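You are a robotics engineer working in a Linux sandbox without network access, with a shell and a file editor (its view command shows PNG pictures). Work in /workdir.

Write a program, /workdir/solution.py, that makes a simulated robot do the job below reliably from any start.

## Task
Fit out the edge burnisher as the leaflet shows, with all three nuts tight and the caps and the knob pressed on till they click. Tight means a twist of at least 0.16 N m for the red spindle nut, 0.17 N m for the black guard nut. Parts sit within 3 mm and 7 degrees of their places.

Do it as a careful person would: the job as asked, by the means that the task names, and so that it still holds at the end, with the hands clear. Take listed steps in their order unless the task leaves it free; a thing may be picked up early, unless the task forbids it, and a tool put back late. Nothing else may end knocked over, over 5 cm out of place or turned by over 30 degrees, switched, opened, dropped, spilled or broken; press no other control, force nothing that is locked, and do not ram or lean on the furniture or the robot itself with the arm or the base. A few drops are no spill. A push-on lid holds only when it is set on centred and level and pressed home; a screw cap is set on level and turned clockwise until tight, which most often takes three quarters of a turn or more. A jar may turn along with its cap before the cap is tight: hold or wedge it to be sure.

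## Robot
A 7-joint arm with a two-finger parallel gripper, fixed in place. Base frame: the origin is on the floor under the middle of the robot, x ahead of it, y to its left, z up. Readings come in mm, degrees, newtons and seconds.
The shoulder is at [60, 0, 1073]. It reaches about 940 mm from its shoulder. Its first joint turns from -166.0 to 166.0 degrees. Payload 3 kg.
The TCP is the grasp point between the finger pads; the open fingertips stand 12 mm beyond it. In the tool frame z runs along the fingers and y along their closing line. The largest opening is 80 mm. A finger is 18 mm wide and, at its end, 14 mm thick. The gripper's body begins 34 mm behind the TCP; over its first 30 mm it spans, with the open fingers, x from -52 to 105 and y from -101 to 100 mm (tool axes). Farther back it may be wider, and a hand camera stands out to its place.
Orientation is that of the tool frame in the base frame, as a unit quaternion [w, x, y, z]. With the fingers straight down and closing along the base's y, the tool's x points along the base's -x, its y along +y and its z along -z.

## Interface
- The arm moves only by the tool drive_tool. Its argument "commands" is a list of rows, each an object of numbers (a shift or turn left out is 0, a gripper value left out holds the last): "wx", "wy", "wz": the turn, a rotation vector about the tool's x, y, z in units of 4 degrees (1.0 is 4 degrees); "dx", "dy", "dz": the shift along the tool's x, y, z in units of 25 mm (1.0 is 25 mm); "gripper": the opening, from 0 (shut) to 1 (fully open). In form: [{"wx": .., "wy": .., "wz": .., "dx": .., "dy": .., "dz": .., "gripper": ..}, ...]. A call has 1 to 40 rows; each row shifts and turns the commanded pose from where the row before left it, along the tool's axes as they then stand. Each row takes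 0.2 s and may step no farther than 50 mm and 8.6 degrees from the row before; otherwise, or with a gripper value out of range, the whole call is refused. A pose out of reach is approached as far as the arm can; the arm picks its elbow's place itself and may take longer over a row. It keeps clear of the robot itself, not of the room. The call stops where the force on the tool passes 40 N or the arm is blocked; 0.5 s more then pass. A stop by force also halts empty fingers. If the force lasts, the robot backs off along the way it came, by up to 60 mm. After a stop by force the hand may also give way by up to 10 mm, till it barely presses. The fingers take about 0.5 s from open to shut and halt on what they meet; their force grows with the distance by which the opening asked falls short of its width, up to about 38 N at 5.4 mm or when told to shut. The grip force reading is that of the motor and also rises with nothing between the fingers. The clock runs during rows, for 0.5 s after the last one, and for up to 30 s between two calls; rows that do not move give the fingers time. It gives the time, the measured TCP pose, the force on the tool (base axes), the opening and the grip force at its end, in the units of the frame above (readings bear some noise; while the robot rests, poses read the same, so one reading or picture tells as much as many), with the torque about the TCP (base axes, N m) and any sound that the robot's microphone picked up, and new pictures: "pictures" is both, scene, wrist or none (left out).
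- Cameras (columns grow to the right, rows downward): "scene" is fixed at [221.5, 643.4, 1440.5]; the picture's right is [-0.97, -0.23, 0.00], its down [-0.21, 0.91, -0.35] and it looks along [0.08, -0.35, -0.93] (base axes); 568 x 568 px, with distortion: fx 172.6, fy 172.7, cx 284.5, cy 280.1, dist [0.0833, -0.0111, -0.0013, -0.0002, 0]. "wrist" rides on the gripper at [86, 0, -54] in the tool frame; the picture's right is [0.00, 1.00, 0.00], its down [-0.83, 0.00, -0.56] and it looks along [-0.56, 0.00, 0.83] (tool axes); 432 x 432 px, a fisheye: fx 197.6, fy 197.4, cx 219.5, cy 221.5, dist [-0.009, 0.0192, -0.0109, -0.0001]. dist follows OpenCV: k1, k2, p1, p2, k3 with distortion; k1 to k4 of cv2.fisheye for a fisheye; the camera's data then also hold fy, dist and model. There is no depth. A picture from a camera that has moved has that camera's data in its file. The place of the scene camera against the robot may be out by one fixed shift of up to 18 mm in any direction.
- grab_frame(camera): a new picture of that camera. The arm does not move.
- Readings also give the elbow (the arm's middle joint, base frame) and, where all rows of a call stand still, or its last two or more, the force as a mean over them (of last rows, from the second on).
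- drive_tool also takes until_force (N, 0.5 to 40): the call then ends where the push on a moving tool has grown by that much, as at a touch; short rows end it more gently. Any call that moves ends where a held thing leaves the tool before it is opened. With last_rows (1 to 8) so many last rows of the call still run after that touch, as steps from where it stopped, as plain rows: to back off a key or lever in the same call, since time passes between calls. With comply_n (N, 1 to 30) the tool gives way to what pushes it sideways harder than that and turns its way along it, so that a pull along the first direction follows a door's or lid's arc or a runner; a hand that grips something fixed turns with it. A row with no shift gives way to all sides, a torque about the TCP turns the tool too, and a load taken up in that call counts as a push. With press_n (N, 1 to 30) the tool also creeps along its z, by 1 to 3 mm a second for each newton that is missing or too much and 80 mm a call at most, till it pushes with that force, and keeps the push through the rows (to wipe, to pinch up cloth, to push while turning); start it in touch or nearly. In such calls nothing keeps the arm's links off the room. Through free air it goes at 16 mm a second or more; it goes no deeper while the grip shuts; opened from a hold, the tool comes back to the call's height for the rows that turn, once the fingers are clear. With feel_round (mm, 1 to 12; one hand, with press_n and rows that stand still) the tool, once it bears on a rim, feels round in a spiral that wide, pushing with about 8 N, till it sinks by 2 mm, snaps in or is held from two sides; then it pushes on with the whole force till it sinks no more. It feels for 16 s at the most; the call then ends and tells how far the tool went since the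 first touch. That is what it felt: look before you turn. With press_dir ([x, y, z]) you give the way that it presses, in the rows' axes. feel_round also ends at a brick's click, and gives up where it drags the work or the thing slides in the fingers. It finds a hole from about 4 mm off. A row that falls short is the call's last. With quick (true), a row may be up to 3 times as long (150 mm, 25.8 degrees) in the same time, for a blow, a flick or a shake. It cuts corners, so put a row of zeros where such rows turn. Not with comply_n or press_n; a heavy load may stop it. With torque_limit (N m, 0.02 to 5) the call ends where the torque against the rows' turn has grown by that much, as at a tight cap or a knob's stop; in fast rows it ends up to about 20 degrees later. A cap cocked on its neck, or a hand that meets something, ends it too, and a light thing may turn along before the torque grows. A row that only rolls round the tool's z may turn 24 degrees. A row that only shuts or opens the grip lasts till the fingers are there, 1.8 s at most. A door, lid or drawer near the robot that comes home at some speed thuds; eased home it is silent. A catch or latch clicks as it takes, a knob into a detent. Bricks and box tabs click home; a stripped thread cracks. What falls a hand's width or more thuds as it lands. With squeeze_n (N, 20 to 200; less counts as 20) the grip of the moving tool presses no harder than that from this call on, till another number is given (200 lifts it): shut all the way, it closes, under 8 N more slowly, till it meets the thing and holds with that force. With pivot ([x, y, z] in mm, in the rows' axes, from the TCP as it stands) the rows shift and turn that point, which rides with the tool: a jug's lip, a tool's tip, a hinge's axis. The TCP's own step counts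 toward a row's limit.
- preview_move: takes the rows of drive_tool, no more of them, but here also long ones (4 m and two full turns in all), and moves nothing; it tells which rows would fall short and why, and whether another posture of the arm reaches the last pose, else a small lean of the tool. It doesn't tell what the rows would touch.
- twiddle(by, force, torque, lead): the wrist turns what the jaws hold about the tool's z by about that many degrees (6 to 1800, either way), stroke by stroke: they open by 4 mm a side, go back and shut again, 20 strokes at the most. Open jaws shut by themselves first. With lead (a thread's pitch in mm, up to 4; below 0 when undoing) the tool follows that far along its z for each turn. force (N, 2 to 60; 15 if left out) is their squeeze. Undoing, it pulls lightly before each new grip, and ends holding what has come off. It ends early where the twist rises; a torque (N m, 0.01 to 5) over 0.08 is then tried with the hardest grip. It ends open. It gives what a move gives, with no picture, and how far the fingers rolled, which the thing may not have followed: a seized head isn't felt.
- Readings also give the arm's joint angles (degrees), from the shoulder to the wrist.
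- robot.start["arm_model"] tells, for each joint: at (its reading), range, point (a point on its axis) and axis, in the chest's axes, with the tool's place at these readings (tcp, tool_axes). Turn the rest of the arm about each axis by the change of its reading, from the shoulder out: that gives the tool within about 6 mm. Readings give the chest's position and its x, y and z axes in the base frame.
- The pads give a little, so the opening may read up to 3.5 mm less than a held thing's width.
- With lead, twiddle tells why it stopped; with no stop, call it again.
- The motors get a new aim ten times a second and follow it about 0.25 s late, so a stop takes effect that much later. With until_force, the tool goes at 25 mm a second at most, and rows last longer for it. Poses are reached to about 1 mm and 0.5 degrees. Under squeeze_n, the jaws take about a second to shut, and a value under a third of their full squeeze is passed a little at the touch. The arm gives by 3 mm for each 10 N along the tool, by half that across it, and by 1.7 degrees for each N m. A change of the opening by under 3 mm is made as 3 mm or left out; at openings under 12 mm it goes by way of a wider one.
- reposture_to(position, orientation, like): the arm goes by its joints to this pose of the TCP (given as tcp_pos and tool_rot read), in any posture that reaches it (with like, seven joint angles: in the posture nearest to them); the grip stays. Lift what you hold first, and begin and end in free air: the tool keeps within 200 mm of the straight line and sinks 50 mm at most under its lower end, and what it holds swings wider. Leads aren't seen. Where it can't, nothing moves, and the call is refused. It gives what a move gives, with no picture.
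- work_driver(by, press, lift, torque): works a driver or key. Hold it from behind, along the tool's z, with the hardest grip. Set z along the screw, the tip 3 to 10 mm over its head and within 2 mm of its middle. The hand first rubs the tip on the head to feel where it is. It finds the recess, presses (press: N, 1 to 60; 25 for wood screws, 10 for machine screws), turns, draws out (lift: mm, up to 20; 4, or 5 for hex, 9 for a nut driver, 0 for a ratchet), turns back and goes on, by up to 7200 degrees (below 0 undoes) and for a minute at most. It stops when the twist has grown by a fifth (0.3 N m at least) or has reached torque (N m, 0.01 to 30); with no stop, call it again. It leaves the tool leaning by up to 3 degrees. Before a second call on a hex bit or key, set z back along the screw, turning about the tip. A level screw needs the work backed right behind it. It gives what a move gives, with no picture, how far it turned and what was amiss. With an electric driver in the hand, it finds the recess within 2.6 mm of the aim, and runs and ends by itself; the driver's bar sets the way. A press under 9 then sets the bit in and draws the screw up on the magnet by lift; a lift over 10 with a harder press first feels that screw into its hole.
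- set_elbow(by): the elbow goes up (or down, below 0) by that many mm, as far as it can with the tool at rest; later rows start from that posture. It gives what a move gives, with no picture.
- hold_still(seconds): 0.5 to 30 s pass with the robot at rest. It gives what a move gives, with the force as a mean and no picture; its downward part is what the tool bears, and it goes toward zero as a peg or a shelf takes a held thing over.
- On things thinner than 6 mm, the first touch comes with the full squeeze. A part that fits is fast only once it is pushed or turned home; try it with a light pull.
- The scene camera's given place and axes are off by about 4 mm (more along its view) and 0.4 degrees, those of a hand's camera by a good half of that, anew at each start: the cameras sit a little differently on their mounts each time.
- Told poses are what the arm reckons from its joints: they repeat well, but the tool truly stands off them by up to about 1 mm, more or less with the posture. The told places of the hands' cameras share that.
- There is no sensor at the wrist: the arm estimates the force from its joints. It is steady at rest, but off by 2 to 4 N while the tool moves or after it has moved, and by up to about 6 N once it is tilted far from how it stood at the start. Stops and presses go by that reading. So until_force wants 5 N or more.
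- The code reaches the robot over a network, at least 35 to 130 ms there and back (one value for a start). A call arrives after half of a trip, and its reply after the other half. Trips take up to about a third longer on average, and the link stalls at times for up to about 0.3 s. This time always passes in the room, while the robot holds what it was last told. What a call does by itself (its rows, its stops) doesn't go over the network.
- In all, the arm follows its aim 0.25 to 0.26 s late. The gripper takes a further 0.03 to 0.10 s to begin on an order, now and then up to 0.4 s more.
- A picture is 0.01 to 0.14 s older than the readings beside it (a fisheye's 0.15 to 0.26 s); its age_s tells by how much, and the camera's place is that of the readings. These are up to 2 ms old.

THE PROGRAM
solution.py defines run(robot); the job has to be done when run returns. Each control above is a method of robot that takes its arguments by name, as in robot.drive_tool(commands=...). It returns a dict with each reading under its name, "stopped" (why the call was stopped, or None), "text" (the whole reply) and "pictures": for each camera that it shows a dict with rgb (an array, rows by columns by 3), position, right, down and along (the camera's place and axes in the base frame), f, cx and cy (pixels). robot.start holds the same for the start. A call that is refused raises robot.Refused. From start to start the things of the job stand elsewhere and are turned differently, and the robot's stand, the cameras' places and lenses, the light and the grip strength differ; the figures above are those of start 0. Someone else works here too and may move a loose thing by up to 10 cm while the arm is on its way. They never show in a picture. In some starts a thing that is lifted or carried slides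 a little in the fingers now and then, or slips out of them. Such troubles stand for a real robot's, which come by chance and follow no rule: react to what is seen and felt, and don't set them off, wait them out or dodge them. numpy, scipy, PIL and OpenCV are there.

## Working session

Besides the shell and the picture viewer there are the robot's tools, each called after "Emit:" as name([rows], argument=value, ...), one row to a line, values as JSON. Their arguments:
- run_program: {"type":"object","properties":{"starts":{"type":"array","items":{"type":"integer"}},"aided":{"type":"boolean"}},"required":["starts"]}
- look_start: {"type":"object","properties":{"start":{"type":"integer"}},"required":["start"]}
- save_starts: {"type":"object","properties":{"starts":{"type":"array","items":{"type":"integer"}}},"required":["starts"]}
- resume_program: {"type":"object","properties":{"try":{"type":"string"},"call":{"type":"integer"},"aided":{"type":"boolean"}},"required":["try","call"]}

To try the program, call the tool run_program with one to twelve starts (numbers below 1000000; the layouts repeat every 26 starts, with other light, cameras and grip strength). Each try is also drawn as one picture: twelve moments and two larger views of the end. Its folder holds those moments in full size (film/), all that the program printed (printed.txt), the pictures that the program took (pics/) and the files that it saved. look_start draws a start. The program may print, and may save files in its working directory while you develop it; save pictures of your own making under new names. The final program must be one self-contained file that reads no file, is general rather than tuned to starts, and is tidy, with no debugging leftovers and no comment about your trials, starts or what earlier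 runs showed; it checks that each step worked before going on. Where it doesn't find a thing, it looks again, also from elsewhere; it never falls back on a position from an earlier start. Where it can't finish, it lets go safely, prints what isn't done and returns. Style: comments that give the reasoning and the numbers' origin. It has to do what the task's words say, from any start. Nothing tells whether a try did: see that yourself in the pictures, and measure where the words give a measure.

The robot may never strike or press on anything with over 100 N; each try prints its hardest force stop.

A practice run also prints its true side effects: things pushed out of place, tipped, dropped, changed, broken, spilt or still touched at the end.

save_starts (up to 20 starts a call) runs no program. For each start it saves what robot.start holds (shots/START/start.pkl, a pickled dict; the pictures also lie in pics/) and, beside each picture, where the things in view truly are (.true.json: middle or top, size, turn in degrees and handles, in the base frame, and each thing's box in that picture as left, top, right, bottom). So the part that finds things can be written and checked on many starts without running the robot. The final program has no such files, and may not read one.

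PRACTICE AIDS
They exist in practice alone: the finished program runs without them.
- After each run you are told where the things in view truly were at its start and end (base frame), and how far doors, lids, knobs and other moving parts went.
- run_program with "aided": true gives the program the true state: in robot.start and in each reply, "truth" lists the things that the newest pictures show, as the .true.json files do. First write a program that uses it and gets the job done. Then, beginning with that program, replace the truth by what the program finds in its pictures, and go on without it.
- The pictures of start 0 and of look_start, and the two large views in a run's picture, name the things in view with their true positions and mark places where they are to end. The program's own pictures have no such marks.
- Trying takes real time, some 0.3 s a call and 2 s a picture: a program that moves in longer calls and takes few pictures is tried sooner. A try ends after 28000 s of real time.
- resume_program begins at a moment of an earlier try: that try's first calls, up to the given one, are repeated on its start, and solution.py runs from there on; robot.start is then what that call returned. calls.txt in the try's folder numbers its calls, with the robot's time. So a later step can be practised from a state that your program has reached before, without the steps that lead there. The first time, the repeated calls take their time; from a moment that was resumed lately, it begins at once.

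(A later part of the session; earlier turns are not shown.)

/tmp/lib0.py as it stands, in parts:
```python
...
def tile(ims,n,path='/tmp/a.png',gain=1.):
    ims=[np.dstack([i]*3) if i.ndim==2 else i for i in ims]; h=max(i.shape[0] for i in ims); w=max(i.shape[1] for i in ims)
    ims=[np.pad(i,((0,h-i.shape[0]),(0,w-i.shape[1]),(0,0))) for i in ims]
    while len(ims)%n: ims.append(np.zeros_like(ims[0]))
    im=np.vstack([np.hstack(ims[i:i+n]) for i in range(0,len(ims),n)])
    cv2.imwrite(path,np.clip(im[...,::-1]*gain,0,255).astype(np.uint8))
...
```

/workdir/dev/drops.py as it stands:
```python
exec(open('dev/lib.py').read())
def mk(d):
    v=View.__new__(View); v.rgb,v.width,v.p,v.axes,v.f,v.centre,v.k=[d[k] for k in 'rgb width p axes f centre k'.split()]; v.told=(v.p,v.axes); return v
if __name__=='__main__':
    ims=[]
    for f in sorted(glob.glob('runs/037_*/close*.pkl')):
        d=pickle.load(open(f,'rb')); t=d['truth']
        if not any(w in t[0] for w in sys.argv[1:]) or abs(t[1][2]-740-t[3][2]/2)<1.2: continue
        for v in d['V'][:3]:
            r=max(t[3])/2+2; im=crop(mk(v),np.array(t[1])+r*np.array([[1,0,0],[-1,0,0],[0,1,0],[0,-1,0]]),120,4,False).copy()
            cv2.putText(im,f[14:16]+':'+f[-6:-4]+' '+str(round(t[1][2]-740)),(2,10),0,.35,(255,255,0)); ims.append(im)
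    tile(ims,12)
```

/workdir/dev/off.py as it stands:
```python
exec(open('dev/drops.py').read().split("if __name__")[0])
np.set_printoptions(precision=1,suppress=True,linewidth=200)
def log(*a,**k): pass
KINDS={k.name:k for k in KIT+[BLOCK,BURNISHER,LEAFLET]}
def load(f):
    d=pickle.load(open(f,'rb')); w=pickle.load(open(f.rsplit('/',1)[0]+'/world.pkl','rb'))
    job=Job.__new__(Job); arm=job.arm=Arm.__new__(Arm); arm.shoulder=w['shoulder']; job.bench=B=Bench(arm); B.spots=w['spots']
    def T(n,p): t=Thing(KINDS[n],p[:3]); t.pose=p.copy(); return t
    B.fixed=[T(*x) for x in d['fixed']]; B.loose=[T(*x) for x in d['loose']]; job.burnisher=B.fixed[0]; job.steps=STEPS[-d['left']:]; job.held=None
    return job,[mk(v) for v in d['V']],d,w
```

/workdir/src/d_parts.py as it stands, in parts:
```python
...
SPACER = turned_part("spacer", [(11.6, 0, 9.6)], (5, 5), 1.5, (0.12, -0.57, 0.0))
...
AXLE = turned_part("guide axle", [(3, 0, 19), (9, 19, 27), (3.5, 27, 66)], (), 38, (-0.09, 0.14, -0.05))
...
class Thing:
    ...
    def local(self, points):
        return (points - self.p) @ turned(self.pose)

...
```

Emit:
run_program(starts=[41,56,61,62,63,64,65,66,68,69,70,71], aided=true)

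```text
start 41: the program ran to its end; ended at 1985 s after 936 calls; force stops 0; side effects: none; picture: runs/044_start41/film.png
truly, at the start (base frame, mm): steel drive collar middle [169.0, 448.0, 745.0], turned 41.0 degrees; white felt wheel middle [414.0, 656.0, 748.0], turned 74.0 degrees; brass wheel spacer middle [364.0, 746.0, 745.0], turned 22.0 degrees; dark wide-groove wheel middle [111.0, 536.0, 751.0], turned 60.0 degrees; pale three-groove wheel middle [285.0, 792.0, 751.0], turned 167.0 degrees; black top flange middle [361.0, 260.0, 744.0], turned -31.0 degrees; grey dust pan middle [217.0, 691.0, 757.0], turned -45.0 degrees; yellow guard middle [824.0, 430.0, 786.0], turned -48.0 degrees; steel guide axle middle [733.0, 264.0, 773.0], turned -27.0 degrees; white guide spool middle [309.0, 288.0, 756.0], turned -92.0 degrees; steel guide axle middle [661.0, 303.0, 773.0], turned 33.0 degrees; white guide spool middle [513.0, 524.0, 756.0], turned 120.0 degrees; brass wax socket middle [609.0, 11.0, 758.0], turned -79.0 degrees; orange wax stick middle [677.0, 371.0, 766.0], turned 87.0 degrees; red spindle nut middle [244.0, 499.0, 747.0], turned -104.0 degrees; blue axle cap middle [482.0, 122.0, 746.0], turned -161.0 degrees
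truly, at the end (base frame, mm): white felt wheel middle [427.0, 426.0, 818.0], turned 137.0 degrees; dark wide-groove wheel middle [427.0, 427.0, 847.0], turned 26.0 degrees; pale three-groove wheel middle [427.0, 426.0, 869.0], turned -140.0 degrees; black top flange middle [427.0, 427.0, 884.0], turned -11.0 degrees; grey dust pan middle [393.0, 394.0, 765.0], turned -45.0 degrees; yellow guard middle [462.0, 462.0, 846.0], turned -45.0 degrees; white guide spool middle [446.0, 340.0, 824.0], turned 19.0 degrees; white guide spool middle [340.0, 446.0, 824.0], turned -111.0 degrees; brass wax socket middle [337.0, 511.0, 798.0], turned -21.0 degrees; orange wax stick middle [336.0, 511.0, 810.0], turned 117.0 degrees; red spindle nut middle [426.0, 426.0, 897.0], turned -142.0 degrees; blue axle cap middle [446.0, 340.0, 847.0], turned -140.0 degrees; black guard nut middle [510.0, 414.0, 811.0], turned 178.0 degrees; blue axle cap middle [340.0, 446.0, 847.0], turned -69.0 degrees; black guard nut middle [414.0, 510.0, 811.0], turned 78.0 degrees; grey speed knob middle [512.0, 337.0, 809.0], turned 15.0 degrees

start 56: the program ran to its end; ended at 1971 s after 956 calls; force stops 0; side effects: none; picture: runs/044_start56/film.png
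truly, at the start (base frame, mm): steel drive collar middle [468.0, 160.0, 745.0], turned -151.0 degrees; white felt wheel middle [460.0, 370.0, 748.0], turned 122.0 degrees; brass wheel spacer middle [515.0, 485.0, 745.0], turned 173.0 degrees; dark wide-groove wheel middle [645.0, 342.0, 751.0], turned 169.0 degrees; pale three-groove wheel middle [560.0, 333.0, 751.0], turned 27.0 degrees; black top flange middle [464.0, -17.0, 744.0], turned 124.0 degrees; grey dust pan middle [736.0, 458.0, 757.0], turned -73.0 degrees; yellow guard middle [756.0, -199.0, 786.0], turned 173.0 degrees; steel guide axle middle [397.0, -356.0, 773.0], turned 135.0 degrees; white guide spool middle [767.0, 86.0, 756.0], turned 48.0 degrees; steel guide axle middle [549.0, -256.0, 773.0], turned 150.0 degrees; white guide spool middle [726.0, -71.0, 756.0], turned 125.0 degrees; brass wax socket middle [419.0, 231.0, 758.0], turned 57.0 degrees; orange wax stick middle [556.0, -384.0, 766.0], turned 43.0 degrees; red spindle nut middle [784.0, 301.0, 747.0], turned 84.0 degrees; black guard nut middle [775.0, -135.0, 747.0], turned -135.0 degrees
truly, at the end (base frame, mm): white felt wheel middle [603.0, 101.0, 818.0], turned 92.0 degrees; dark wide-groove wheel middle [603.0, 100.0, 847.0], turned 170.0 degrees; pale three-groove wheel middle [603.0, 100.0, 869.0], turned 138.0 degrees; black top flange middle [603.0, 100.0, 884.0], turned -176.0 degrees; grey dust pan middle [556.0, 100.0, 765.0], turned -90.0 degrees; yellow guard middle [653.0, 100.0, 846.0], turned -90.0 degrees; white guide spool middle [556.0, 175.0, 824.0], turned 117.0 degrees; white guide spool middle [556.0, 25.0, 824.0], turned -156.0 degrees; brass wax socket middle [600.0, 224.0, 798.0], turned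 46.0 degrees; orange wax stick middle [600.0, 224.0, 810.0], turned -6.0 degrees; red spindle nut middle [603.0, 100.0, 897.0], turned 110.0 degrees; blue axle cap middle [556.0, 175.0, 847.0], turned -159.0 degrees; black guard nut middle [653.0, 168.0, 811.0], turned 37.0 degrees; blue axle cap middle [556.0, 25.0, 847.0], turned -92.0 degrees; black guard nut middle [653.0, 32.0, 811.0], turned -31.0 degrees; grey speed knob middle [600.0, -24.0, 809.0], turned -12.0 degrees

start 61: the program ran to its end; ended at 1829 s after 907 calls; force stops 1, the hardest at 40 N; side effects: none; picture: runs/044_start61/film.png
truly, at the start (base frame, mm): steel drive collar middle [394.0, 513.0, 745.0], turned -89.0 degrees; white felt wheel middle [159.0, 605.0, 748.0], turned 149.0 degrees; brass wheel spacer middle [303.0, 368.0, 745.0], turned -59.0 degrees; dark wide-groove wheel middle [313.0, 466.0, 751.0], turned -38.0 degrees; pale three-groove wheel middle [209.0, 433.0, 751.0], turned -38.0 degrees; black top flange middle [216.0, 519.0, 744.0], turned -93.0 degrees; grey dust pan middle [553.0, 573.0, 757.0], turned 112.0 degrees; yellow guard middle [939.0, 93.0, 786.0], turned 49.0 degrees; steel guide axle middle [490.0, 282.0, 773.0], turned 158.0 degrees; white guide spool middle [857.0, -28.0, 756.0], turned -89.0 degrees; steel guide axle middle [809.0, 61.0, 773.0], turned -2.0 degrees; white guide spool middle [770.0, 354.0, 756.0], turned 121.0 degrees; brass wax socket middle [618.0, 114.0, 758.0], turned 72.0 degrees; orange wax stick middle [838.0, 92.0, 766.0], turned 8.0 degrees; red spindle nut middle [359.0, 610.0, 747.0], turned -9.0 degrees; black guard nut middle [694.0, 228.0, 747.0], turned -49.0 degrees
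truly, at the end (base frame, mm): white felt wheel middle [568.0, 356.0, 818.0], turned 111.0 degrees; dark wide-groove wheel middle [568.0, 356.0, 847.0], turned -59.0 degrees; pale three-groove wheel middle [568.0, 355.0, 869.0], turned -68.0 degrees; black top flange middle [568.0, 356.0, 884.0], turned -123.0 degrees; grey dust pan middle [535.0, 323.0, 765.0], turned -45.0 degrees; yellow guard middle [604.0, 391.0, 846.0], turned -45.0 degrees; white guide spool middle [482.0, 375.0, 824.0], turned -77.0 degrees; white guide spool middle [587.0, 269.0, 824.0], turned -136.0 degrees; brass wax socket middle [478.0, 442.0, 798.0], turned 124.0 degrees; orange wax stick middle [478.0, 442.0, 810.0], turned 48.0 degrees; red spindle nut middle [568.0, 356.0, 897.0], turned -24.0 degrees; blue axle cap middle [588.0, 269.0, 847.0], turned 165.0 degrees; black guard nut middle [651.0, 343.0, 811.0], turned -40.0 degrees; blue axle cap middle [482.0, 375.0, 847.0], turned -124.0 degrees; black guard nut middle [555.0, 439.0, 811.0], turned 150.0 degrees; grey speed knob middle [653.0, 266.0, 809.0], turned -30.0 degrees

start 62: the program ran to its end; ended at 2080 s after 1035 calls; force stops 0; side effects: none; picture: runs/044_start62/film.png
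truly, at the start (base frame, mm): steel drive collar middle [315.0, 636.0, 745.0], turned -115.0 degrees; white felt wheel middle [8.0, 759.0, 748.0], turned -104.0 degrees; brass wheel spacer middle [201.0, 605.0, 745.0], turned -178.0 degrees; dark wide-groove wheel middle [462.0, 358.0, 751.0], turned -155.0 degrees; pale three-groove wheel middle [380.0, 753.0, 751.0], turned 9.0 degrees; black top flange middle [105.0, 718.0, 744.0], turned -166.0 degrees; grey dust pan middle [247.0, 783.0, 757.0], turned -38.0 degrees; yellow guard middle [884.0, 332.0, 786.0], turned 97.0 degrees; steel guide axle middle [776.0, 267.0, 773.0], turned -146.0 degrees; white guide spool middle [538.0, 158.0, 756.0], turned -90.0 degrees; steel guide axle middle [675.0, 170.0, 773.0], turned 41.0 degrees; white guide spool middle [732.0, 330.0, 756.0], turned 29.0 degrees; brass wax socket middle [598.0, 268.0, 758.0], turned -159.0 degrees; orange wax stick middle [780.0, 13.0, 766.0], turned -150.0 degrees; red spindle nut middle [178.0, 546.0, 747.0], turned 108.0 degrees; black guard nut middle [525.0, 229.0, 747.0], turned -104.0 degrees
truly, at the end (base frame, mm): white felt wheel middle [497.0, 497.0, 818.0], turned -128.0 degrees; dark wide-groove wheel middle [497.0, 497.0, 847.0], turned -92.0 degrees; pale three-groove wheel middle [497.0, 497.0, 869.0], turned -140.0 degrees; black top flange middle [497.0, 497.0, 884.0], turned 153.0 degrees; grey dust pan middle [464.0, 465.0, 765.0], turned -45.0 degrees; yellow guard middle [533.0, 533.0, 846.0], turned -45.0 degrees; white guide spool middle [517.0, 411.0, 824.0], turned -20.0 degrees; white guide spool middle [410.0, 517.0, 824.0], turned -51.0 degrees; brass wax socket middle [407.0, 583.0, 798.0], turned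 -129.0 degrees; orange wax stick middle [407.0, 583.0, 810.0], turned 172.0 degrees; red spindle nut middle [497.0, 497.0, 897.0], turned 83.0 degrees; blue axle cap middle [517.0, 411.0, 847.0], turned 80.0 degrees; black guard nut middle [581.0, 484.0, 811.0], turned 136.0 degrees; blue axle cap middle [411.0, 517.0, 847.0], turned 145.0 degrees; black guard nut middle [484.0, 581.0, 811.0], turned -21.0 degrees; grey speed knob middle [583.0, 407.0, 809.0], turned 90.0 degrees

start 63: the program ran to its end; ended at 1812 s after 893 calls; force stops 0; side effects: none; picture: runs/044_start63/film.png
truly, at the start (base frame, mm): steel drive collar middle [361.0, 367.0, 745.0], turned -8.0 degrees; white felt wheel middle [152.0, 605.0, 748.0], turned 73.0 degrees; brass wheel spacer middle [303.0, 402.0, 745.0], turned 87.0 degrees; dark wide-groove wheel middle [452.0, 686.0, 751.0], turned 174.0 degrees; pale three-groove wheel middle [111.0, 792.0, 751.0], turned -112.0 degrees; black top flange middle [561.0, 541.0, 744.0], turned 45.0 degrees; grey dust pan middle [315.0, 615.0, 757.0], turned 156.0 degrees; yellow guard middle [510.0, 211.0, 786.0], turned -49.0 degrees; steel guide axle middle [616.0, 41.0, 773.0], turned -110.0 degrees; white guide spool middle [435.0, 315.0, 756.0], turned 165.0 degrees; steel guide axle middle [619.0, 221.0, 773.0], turned -53.0 degrees; white guide spool middle [693.0, 389.0, 756.0], turned -155.0 degrees; brass wax socket middle [745.0, 168.0, 758.0], turned -175.0 degrees; orange wax stick middle [805.0, 112.0, 766.0], turned -122.0 degrees; red spindle nut middle [218.0, 557.0, 747.0], turned -59.0 degrees; blue axle cap middle [461.0, 157.0, 746.0], turned 178.0 degrees
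truly, at the end (base frame, mm): white felt wheel middle [497.0, 426.0, 818.0], turned 32.0 degrees; dark wide-groove wheel middle [497.0, 426.0, 847.0], turned -177.0 degrees; pale three-groove wheel middle [497.0, 427.0, 869.0], turned -172.0 degrees; black top flange middle [497.0, 427.0, 884.0], turned -95.0 degrees; grey dust pan middle [465.0, 393.0, 765.0], turned -45.0 degrees; yellow guard middle [533.0, 462.0, 846.0], turned -45.0 degrees; white guide spool middle [517.0, 340.0, 824.0], turned -116.0 degrees; white guide spool middle [411.0, 446.0, 824.0], turned -19.0 degrees; brass wax socket middle [407.0, 512.0, 798.0], turned -154.0 degrees; orange wax stick middle [407.0, 512.0, 810.0], turned -71.0 degrees; red spindle nut middle [497.0, 426.0, 897.0], turned -83.0 degrees; blue axle cap middle [517.0, 340.0, 847.0], turned -162.0 degrees; black guard nut middle [484.0, 510.0, 811.0], turned -179.0 degrees; blue axle cap middle [411.0, 446.0, 847.0], turned -96.0 degrees; black guard nut middle [581.0, 414.0, 811.0], turned 136.0 degrees; grey speed knob middle [583.0, 337.0, 809.0], turned 30.0 degrees

start 64: the program ran to its end; ended at 2213 s after 1073 calls; force stops 0; side effects: none; picture: runs/044_start64/film.png
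truly, at the start (base frame, mm): steel drive collar middle [581.0, 297.0, 745.0], turned -147.0 degrees; white felt wheel middle [578.0, 148.0, 748.0], turned 92.0 degrees; brass wheel spacer middle [509.0, 282.0, 745.0], turned 136.0 degrees; dark wide-groove wheel middle [747.0, 162.0, 751.0], turned 84.0 degrees; pale three-groove wheel middle [661.0, 394.0, 751.0], turned -59.0 degrees; black top flange middle [542.0, 220.0, 744.0], turned 140.0 degrees; grey dust pan middle [771.0, 253.0, 757.0], turned 93.0 degrees; yellow guard middle [607.0, -512.0, 786.0], turned -23.0 degrees; steel guide axle middle [774.0, -297.0, 773.0], turned -92.0 degrees; white guide spool middle [487.0, -155.0, 756.0], turned -7.0 degrees; steel guide axle middle [514.0, -388.0, 773.0], turned -64.0 degrees; white guide spool middle [746.0, -236.0, 756.0], turned 33.0 degrees; brass wax socket middle [565.0, -54.0, 758.0], turned -8.0 degrees; orange wax stick middle [640.0, -250.0, 766.0], turned 160.0 degrees; red spindle nut middle [819.0, 29.0, 747.0], turned -57.0 degrees; blue axle cap middle [595.0, -185.0, 746.0], turned -44.0 degrees
truly, at the end (base frame, mm): white felt wheel middle [703.0, -50.0, 818.0], turned 45.0 degrees; dark wide-groove wheel middle [703.0, -50.0, 847.0], turned 68.0 degrees; pale three-groove wheel middle [703.0, -50.0, 869.0], turned -97.0 degrees; black top flange middle [703.0, -50.0, 884.0], turned 117.0 degrees; grey dust pan middle [657.0, -50.0, 765.0], turned -90.0 degrees; yellow guard middle [754.0, -49.0, 846.0], turned -90.0 degrees; white guide spool middle [656.0, -125.0, 824.0], turned 80.0 degrees; white guide spool middle [656.0, 25.0, 824.0], turned -168.0 degrees; brass wax socket middle [700.0, 74.0, 798.0], turned 10.0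 degrees; orange wax stick middle [700.0, 74.0, 810.0], turned 170.0 degrees; red spindle nut middle [703.0, -50.0, 897.0], turned 0.0 degrees; blue axle cap middle [656.0, -125.0, 847.0], turned -40.0 degrees; black guard nut middle [753.0, -118.0, 811.0], turned 23.0 degrees; blue axle cap middle [656.0, 25.0, 847.0], turned -24.0 degrees; black guard nut middle [753.0, 18.0, 811.0], turned -157.0 degrees; grey speed knob middle [700.0, -174.0, 809.0], turned -93.0 degrees

start 65: the program ran to its end; ended at 3030 s after 1551 calls; force stops 0; side effects: none; picture: runs/044_start65/film.png
truly, at the start (base frame, mm): steel drive collar middle [393.0, 386.0, 745.0], turned -39.0 degrees; white felt wheel middle [395.0, 682.0, 748.0], turned -58.0 degrees; brass wheel spacer middle [344.0, 496.0, 745.0], turned 126.0 degrees; dark wide-groove wheel middle [103.0, 715.0, 751.0], turned -63.0 degrees; pale three-groove wheel middle [175.0, 828.0, 751.0], turned 128.0 degrees; black top flange middle [300.0, 536.0, 744.0], turned 50.0 degrees; grey dust pan middle [186.0, 601.0, 757.0], turned 179.0 degrees; yellow guard middle [820.0, 462.0, 786.0], turned -139.0 degrees; steel guide axle middle [780.0, 306.0, 773.0], turned 130.0 degrees; white guide spool middle [432.0, 345.0, 756.0], turned -107.0 degrees; steel guide axle middle [544.0, 332.0, 773.0], turned 173.0 degrees; white guide spool middle [643.0, 95.0, 756.0], turned -143.0 degrees; brass wax socket middle [578.0, 185.0, 758.0], turned -154.0 degrees; orange wax stick middle [649.0, 235.0, 766.0], turned -173.0 degrees; red spindle nut middle [320.0, 399.0, 747.0], turned 168.0 degrees; black guard nut middle [759.0, 69.0, 747.0], turned 107.0 degrees
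truly, at the end (base frame, mm): white felt wheel middle [497.0, 498.0, 818.0], turned -66.0 degrees; dark wide-groove wheel middle [497.0, 497.0, 847.0], turned -105.0 degrees; pale three-groove wheel middle [497.0, 497.0, 869.0], turned 155.0 degrees; black top flange middle [497.0, 497.0, 884.0], turned -9.0 degrees; grey dust pan middle [464.0, 464.0, 765.0], turned -45.0 degrees; yellow guard middle [533.0, 532.0, 846.0], turned -45.0 degrees; white guide spool middle [517.0, 411.0, 824.0], turned -38.0 degrees; white guide spool middle [411.0, 517.0, 824.0], turned 147.0 degrees; brass wax socket middle [407.0, 583.0, 798.0], turned -114.0 degrees; orange wax stick middle [408.0, 583.0, 810.0], turned -133.0 degrees; red spindle nut middle [497.0, 497.0, 897.0], turned 159.0 degrees; blue axle cap middle [411.0, 517.0, 847.0], turned 39.0 degrees; black guard nut middle [484.0, 581.0, 811.0], turned 163.0 degrees; blue axle cap middle [517.0, 411.0, 847.0], turned 179.0 degrees; black guard nut middle [581.0, 484.0, 811.0], turned -69.0 degrees; grey speed knob middle [583.0, 407.0, 809.0], turned -53.0 degrees

start 66: the program ran to its end; ended at 1950 s after 937 calls; force stops 0; side effects: none; picture: runs/044_start66/film.png
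truly, at the start (base frame, mm): steel drive collar middle [350.0, 266.0, 745.0], turned 180.0 degrees; white felt wheel middle [422.0, 483.0, 748.0], turned -167.0 degrees; brass wheel spacer middle [540.0, 627.0, 745.0], turned 150.0 degrees; dark wide-groove wheel middle [407.0, 398.0, 751.0], turned 88.0 degrees; pale three-groove wheel middle [393.0, 601.0, 751.0], turned 10.0 degrees; black top flange middle [599.0, 586.0, 744.0], turned 30.0 degrees; grey dust pan middle [414.0, 781.0, 757.0], turned -119.0 degrees; yellow guard middle [659.0, -104.0, 786.0], turned 57.0 degrees; steel guide axle middle [666.0, 233.0, 773.0], turned 114.0 degrees; white guide spool middle [467.0, -28.0, 756.0], turned 18.0 degrees; steel guide axle middle [382.0, 199.0, 773.0], turned 154.0 degrees; white guide spool middle [531.0, -61.0, 756.0], turned 138.0 degrees; brass wax socket middle [685.0, 113.0, 758.0], turned -85.0 degrees; orange wax stick middle [417.0, -61.0, 766.0], turned 29.0 degrees; red spindle nut middle [409.0, 317.0, 747.0], turned -159.0 degrees; blue axle cap middle [598.0, 62.0, 746.0], turned -25.0 degrees
truly, at the end (base frame, mm): white felt wheel middle [553.0, 350.0, 818.0], turned 138.0 degrees; dark wide-groove wheel middle [553.0, 350.0, 847.0], turned 153.0 degrees; pale three-groove wheel middle [553.0, 350.0, 869.0], turned -22.0 degrees; black top flange middle [553.0, 350.0, 884.0], turned -120.0 degrees; grey dust pan middle [506.0, 350.0, 765.0], turned -90.0 degrees; yellow guard middle [604.0, 351.0, 846.0], turned -90.0 degrees; white guide spool middle [506.0, 276.0, 824.0], turned 68.0 degrees; white guide spool middle [506.0, 426.0, 824.0], turned -141.0 degrees; brass wax socket middle [549.0, 474.0, 798.0], turned -76.0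 degrees; orange wax stick middle [550.0, 474.0, 810.0], turned 59.0 degrees; red spindle nut middle [553.0, 350.0, 897.0], turned -94.0 degrees; blue axle cap middle [506.0, 425.0, 847.0], turned 55.0 degrees; black guard nut middle [603.0, 418.0, 811.0], turned 60.0 degrees; blue axle cap middle [506.0, 275.0, 847.0], turned 17.0 degrees; black guard nut middle [603.0, 282.0, 811.0], turned -72.0 degrees; grey speed knob middle [550.0, 226.0, 809.0], turned -109.0 degrees

start 68: the program ran to its end; ended at 2551 s after 1102 calls; force stops 0; side effects: none; picture: runs/044_start68/film.png
truly, at the start (base frame, mm): steel drive collar middle [223.0, 520.0, 745.0], turned -106.0 degrees; white felt wheel middle [4.0, 632.0, 748.0], turned -178.0 degrees; brass wheel spacer middle [308.0, 413.0, 745.0], turned 63.0 degrees; dark wide-groove wheel middle [106.0, 766.0, 751.0], turned -32.0 degrees; pale three-groove wheel middle [113.0, 654.0, 751.0], turned -166.0 degrees; black top flange middle [473.0, 635.0, 744.0], turned -76.0 degrees; grey dust pan middle [307.0, 764.0, 757.0], turned -139.0 degrees; yellow guard middle [767.0, 357.0, 786.0], turned -48.0 degrees; steel guide axle middle [609.0, 24.0, 773.0], turned 62.0 degrees; white guide spool middle [537.0, 610.0, 756.0], turned 116.0 degrees; steel guide axle middle [601.0, 540.0, 773.0], turned -66.0 degrees; white guide spool middle [683.0, 464.0, 756.0], turned -60.0 degrees; brass wax socket middle [587.0, 412.0, 758.0], turned 179.0 degrees; orange wax stick middle [437.0, 236.0, 766.0], turned -55.0 degrees; red spindle nut middle [416.0, 716.0, 747.0], turned 139.0 degrees; black guard nut middle [337.0, 337.0, 747.0], turned 36.0 degrees
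truly, at the end (base frame, mm): white felt wheel middle [391.0, 532.0, 818.0], turned 129.0 degrees; dark wide-groove wheel middle [391.0, 532.0, 847.0], turned -66.0 degrees; pale three-groove wheel middle [391.0, 532.0, 869.0], turned 163.0 degrees; black top flange middle [391.0, 533.0, 884.0], turned -176.0 degrees; grey dust pan middle [358.0, 500.0, 765.0], turned -45.0 degrees; yellow guard middle [426.0, 568.0, 846.0], turned -45.0 degrees; steel guide axle middle [521.0, 355.0, 748.0], turned -167.0 degrees; white guide spool middle [537.0, 610.0, 756.0], turned 116.0 degrees; steel guide axle middle [411.0, 446.0, 814.0], turned -8.0 degrees; white guide spool middle [683.0, 464.0, 756.0], turned -60.0 degrees; brass wax socket middle [587.0, 412.0, 758.0], turned 179.0 degrees; orange wax stick middle [437.0, 236.0, 766.0], turned -55.0 degrees; red spindle nut middle [391.0, 532.0, 897.0], turned 38.0 degrees; blue axle cap middle [588.0, 217.0, 746.0], turned 15.0 degrees; black guard nut middle [474.0, 520.0, 811.0], turned -104.0 degrees; black guard nut middle [378.0, 616.0, 811.0], turned 131.0 degrees
Stopped: the hand cannot get at the guide axle. Not done: guide axle, guide spool, guide spool, axle cap, axle cap, speed knob, wax socket, wax stick

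start 69: the program ran to its end; ended at 1382 s after 678 calls; force stops 0; side effects: none; picture: runs/044_start69/film.png
truly, at the start (base frame, mm): steel drive collar middle [400.0, 313.0, 745.0], turned -54.0 degrees; white felt wheel middle [505.0, 614.0, 748.0], turned 118.0 degrees; brass wheel spacer middle [272.0, 385.0, 745.0], turned 29.0 degrees; dark wide-groove wheel middle [121.0, 577.0, 751.0], turned 18.0 degrees; pale three-groove wheel middle [361.0, 379.0, 751.0], turned -18.0 degrees; black top flange middle [667.0, 490.0, 744.0], turned -175.0 degrees; grey dust pan middle [342.0, 728.0, 757.0], turned -107.0 degrees; yellow guard middle [708.0, 380.0, 786.0], turned -107.0 degrees; steel guide axle middle [638.0, 448.0, 773.0], turned -123.0 degrees; white guide spool middle [941.0, 85.0, 756.0], turned 96.0 degrees; steel guide axle middle [801.0, 242.0, 773.0], turned 174.0 degrees; white guide spool middle [456.0, 220.0, 756.0], turned -74.0 degrees; brass wax socket middle [311.0, 314.0, 758.0], turned -77.0 degrees; orange wax stick middle [764.0, 287.0, 766.0], turned 114.0 degrees; red spindle nut middle [263.0, 465.0, 747.0], turned 97.0 degrees; blue axle cap middle [572.0, 122.0, 746.0], turned 48.0 degrees
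truly, at the end (base frame, mm): white felt wheel middle [497.0, 426.0, 818.0], turned 116.0 degrees; brass wheel spacer middle [383.0, 410.0, 751.0], turned -68.0 degrees; dark wide-groove wheel middle [121.0, 577.0, 751.0], turned 18.0 degrees; pale three-groove wheel middle [269.0, 565.0, 751.0], turned -138.0 degrees; black top flange middle [667.0, 490.0, 744.0], turned -175.0 degrees; grey dust pan middle [464.0, 394.0, 765.0], turned -45.0 degrees; yellow guard middle [708.0, 380.0, 786.0], turned -107.0 degrees; steel guide axle middle [638.0, 448.0, 773.0], turned -123.0 degrees; white guide spool middle [941.0, 85.0, 756.0], turned 96.0 degrees; steel guide axle middle [801.0, 242.0, 773.0], turned 174.0 degrees; white guide spool middle [456.0, 220.0, 756.0], turned -74.0 degrees; brass wax socket middle [311.0, 314.0, 758.0], turned -77.0 degrees; orange wax stick middle [764.0, 287.0, 766.0], turned 114.0 degrees; red spindle nut middle [263.0, 465.0, 747.0], turned 97.0 degrees; blue axle cap middle [572.0, 122.0, 746.0], turned 48.0 degrees; black guard nut middle [766.0, 85.0, 747.0], turned 79.0 degrees
Stopped: the hand cannot get at the spacer. Not done: spacer, dark wheel, pale wheel, top flange, spindle nut, guard, guard nut, guard nut, guide axle, guide axle, guide spool, guide spool, axle cap, axle cap, speed knob, wax socket, wax stick

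start 70: the program ran to its end; ended at 2459 s after 1175 calls; force stops 1, the hardest at 40 N; side effects: none; picture: runs/044_start70/film.png
truly, at the start (base frame, mm): steel drive collar middle [242.0, 455.0, 745.0], turned 67.0 degrees; white felt wheel middle [50.0, 571.0, 748.0], turned -113.0 degrees; brass wheel spacer middle [292.0, 337.0, 745.0], turned 71.0 degrees; dark wide-groove wheel middle [346.0, 606.0, 751.0], turned -60.0 degrees; pale three-groove wheel middle [133.0, 487.0, 751.0], turned 98.0 degrees; black top flange middle [369.0, 195.0, 744.0], turned 53.0 degrees; grey dust pan middle [209.0, 657.0, 757.0], turned -154.0 degrees; yellow guard middle [544.0, 98.0, 786.0], turned 154.0 degrees; steel guide axle middle [481.0, 217.0, 773.0], turned -177.0 degrees; white guide spool middle [484.0, 539.0, 756.0], turned 126.0 degrees; steel guide axle middle [750.0, -42.0, 773.0], turned 169.0 degrees; white guide spool middle [300.0, 275.0, 756.0], turned -164.0 degrees; brass wax socket middle [665.0, 403.0, 758.0], turned -16.0 degrees; orange wax stick middle [763.0, 168.0, 766.0], turned 172.0 degrees; red spindle nut middle [466.0, 590.0, 747.0], turned 32.0 degrees; blue axle cap middle [819.0, 76.0, 746.0], turned 2.0 degrees
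truly, at the end (base frame, mm): white felt wheel middle [461.0, 391.0, 818.0], turned -180.0 degrees; dark wide-groove wheel middle [462.0, 391.0, 847.0], turned -49.0 degrees; pale three-groove wheel middle [462.0, 391.0, 869.0], turned 61.0 degrees; black top flange middle [462.0, 391.0, 884.0], turned 63.0 degrees; grey dust pan middle [429.0, 358.0, 765.0], turned -45.0 degrees; yellow guard middle [498.0, 427.0, 846.0], turned -45.0 degrees; white guide spool middle [375.0, 411.0, 824.0], turned -173.0 degrees; white guide spool middle [481.0, 305.0, 824.0], turned -114.0 degrees; brass wax socket middle [372.0, 477.0, 798.0], turned 25.0 degrees; orange wax stick middle [372.0, 476.0, 810.0], turned -131.0 degrees; red spindle nut middle [462.0, 391.0, 897.0], turned -126.0 degrees; blue axle cap middle [375.0, 411.0, 847.0], turned 62.0 degrees; black guard nut middle [449.0, 474.0, 811.0], turned -108.0 degrees; blue axle cap middle [482.0, 305.0, 847.0], turned -132.0 degrees; black guard nut middle [545.0, 378.0, 811.0], turned -17.0 degrees; grey speed knob middle [547.0, 301.0, 809.0], turned 82.0 degrees

start 71: the program ran to its end; ended at 1756 s after 854 calls; force stops 0; side effects: none; picture: runs/044_start71/film.png
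truly, at the start (base frame, mm): steel drive collar middle [42.0, 663.0, 745.0], turned -179.0 degrees; white felt wheel middle [89.0, 558.0, 748.0], turned 53.0 degrees; brass wheel spacer middle [135.0, 615.0, 745.0], turned -40.0 degrees; dark wide-groove wheel middle [474.0, 581.0, 751.0], turned -81.0 degrees; pale three-groove wheel middle [35.0, 793.0, 751.0], turned -11.0 degrees; black top flange middle [166.0, 470.0, 744.0], turned 81.0 degrees; grey dust pan middle [190.0, 700.0, 757.0], turned 92.0 degrees; yellow guard middle [590.0, 357.0, 786.0], turned -38.0 degrees; steel guide axle middle [689.0, 432.0, 773.0], turned 148.0 degrees; white guide spool middle [516.0, 251.0, 756.0], turned -129.0 degrees; steel guide axle middle [707.0, 367.0, 773.0], turned 0.0 degrees; white guide spool middle [532.0, 74.0, 756.0], turned -110.0 degrees; brass wax socket middle [285.0, 417.0, 758.0], turned -124.0 degrees; orange wax stick middle [326.0, 352.0, 766.0], turned 29.0 degrees; red spindle nut middle [223.0, 404.0, 747.0], turned -129.0 degrees; blue axle cap middle [573.0, 212.0, 746.0], turned 126.0 degrees
truly, at the end (base frame, mm): white felt wheel middle [355.0, 497.0, 818.0], turned 45.0 degrees; dark wide-groove wheel middle [356.0, 497.0, 847.0], turned -23.0 degrees; pale three-groove wheel middle [355.0, 497.0, 869.0], turned -61.0 degrees; black top flange middle [356.0, 497.0, 884.0], turned 118.0 degrees; grey dust pan middle [323.0, 464.0, 765.0], turned -45.0 degrees; yellow guard middle [391.0, 533.0, 846.0], turned -45.0 degrees; white guide spool middle [269.0, 517.0, 824.0], turned -33.0 degrees; white guide spool middle [376.0, 411.0, 824.0], turned -3.0 degrees; brass wax socket middle [266.0, 583.0, 798.0], turned -64.0 degrees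; orange wax stick middle [266.0, 584.0, 810.0], turned 59.0 degrees; red spindle nut middle [356.0, 497.0, 897.0], turned -59.0 degrees; blue axle cap middle [376.0, 411.0, 847.0], turned 158.0 degrees; black guard nut middle [439.0, 484.0, 811.0], turned -79.0 degrees; blue axle cap middle [269.0, 517.0, 847.0], turned -160.0 degrees; black guard nut middle [343.0, 581.0, 811.0], turned -176.0 degrees; grey speed knob middle [441.0, 407.0, 809.0], turned -103.0 degrees
```

```bash
cd /workdir && for s in 41 56 61 62 63 64 65 66 68 69 70 71; do echo -n "-- $s: "; grep -E "TROUBLE|passed its limit" runs/044_start$s/log.txt | grep -v TEXT | sed 's/ at \[.*//; s/^[0-9]* //; s/TROUBLE//; s/stopped in row [0-9]*: //; s/(the read.*//' | awk '{k=$0; sub(/^c[0-9]*/,"",k); c[k]++; if (c[k]<=2) print}' | tr '\n' '|' | sed 's/  */ /g'; echo; done; ls runs/044_start6[89]/s*.pkl | tr '\n' ' '; cat > /tmp/v.py <<'EOF'
exec(open('dev/off.py').read())
import re
ims=[]
for s,k in ((68,AXLE),(69,SPACER)):
    job,V,d,w=load(sorted(glob.glob(f'runs/044_start{s}/s*.pkl'))[-1]); B=job.bench; b=job.burnisher
    L=[l for l in open(f'runs/044_start{s}/log.txt') if ' closer ' in l or ' reading ' in l or ' new ' in l]; print(*[l[:150] for l in L[-3:]],sep='')
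    d=pickle.load(open(sorted(glob.glob(f'runs/044_start{s}/p*.pkl'))[-1],'rb')); ims.append(d['rgb']); print(b.local(d['pose'][:3]),d['pose'][3]-b.yaw)
tile(ims,2,gain=1.3)
EOF
dev/py /tmp/v.py
```

```text
-- 41: c77 dust pan: the fingers did not close on the axle cap|c363 guard: the guard stands another way round|
-- 56: c664 guide spool: the hand met something over the guide spool|c879 wax stick: the wax stick has slid too far in the fingers|
-- 61: c148 felt wheel: the held thing left the tool|c731 STOPPED drive_tool the force on the tool passed its limit at 40 N |
-- 62: c129 spacer: the spacer has been moved|c960 wax stick: the wax stick has slid too far in the fingers|
-- 63: c181 spacer: the spacer has been moved|
-- 64: c108 drive collar: the drive collar has been moved|c288 top flange: the held thing left the tool|c402 guard: the held thing left the tool|c906 axle cap: the hand met something over the axle cap|
-- 65: c349 guard: the held thing left the tool|c434 guard: the arm was blocked (arm near the robot's body)|c916 guide spool: the guide spool has been moved|c1024 axle cap: the held thing left the tool|c1240 axle cap: the axle cap does not stand up|c1303 axle cap: a pose is out of reach|c1381 axle cap: the held thing left the tool|c1385 axle cap: a pose is out of reach|
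-- 66: 
-- 68: c62 dust pan: the spacer has been moved|c708 guide axle: the held thing left the tool|c789 guide axle: the hand cannot get at the guide axle|c837 guide axle: the hand cannot get at the guide axle|
-- 69: c103 dust pan: the held thing left the tool|c173 dust pan: the pan does not go in|c249 dust pan: the pan does not go in|c396 spacer: the held thing left the tool|c439 spacer: the hand cannot get at the spacer|c476 spacer: the hand cannot get at the spacer|
-- 70: c63 dust pan: the held thing left the tool|c226 felt wheel: the felt wheel is not where it was|c349 STOPPED drive_tool the force on the tool passed its limit at 40 N |c785 guide axle: the held thing left the tool|c1110 wax stick: the held thing left the tool|
-- 71: 
runs/044_start68/s0055.pkl runs/044_start68/s0094.pkl runs/044_start68/s0743.pkl runs/044_start68/s0821.pkl runs/044_start68/s0873.pkl runs/044_start68/s0913.pkl runs/044_start68/s0953.pkl runs/044_start68/s1003.pkl runs/044_start68/s1043.pkl runs/044_start68/s1083.pkl runs/044_start69/s0055.pkl runs/044_start69/s0138.pkl runs/044_start69/s0212.pkl runs/044_start69/s0290.pkl runs/044_start69/s0431.pkl runs/044_start69/s0473.pkl runs/044_start69/s0512.pkl runs/044_start69/s0554.pkl runs/044_start69/s0594.pkl runs/044_start69/s0631.pkl runs/044_start69/s0669.pkl 2520 c1091 p081 closer 0.32 ERR [111.2 -94.4 -64.5]
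2538 c1099  reading 1 [((0.47), 0, 0, 0), ((0.47), 0, 1, 288), ((0.42), 0, 1, 117)]
2538 c1099 p082 closer 0.47 ERR [-0.4 0.4 0]

[223.2  55.5 -60. ] 0.0
1344 c669  new spacer 90 False [382.94 410.85 740 -64.79 0 0]
1366 c675  reading 1 [((0.58), 1, 1, 175), ((0.54), 1, 1, 5), ((0.53), 1, 1, 184)]
1366 c675 p043 closer 0.58 ERR [1.8 1.3 0.6]

[-68.6 -88.2 -60. ] 154.8977154467894
```

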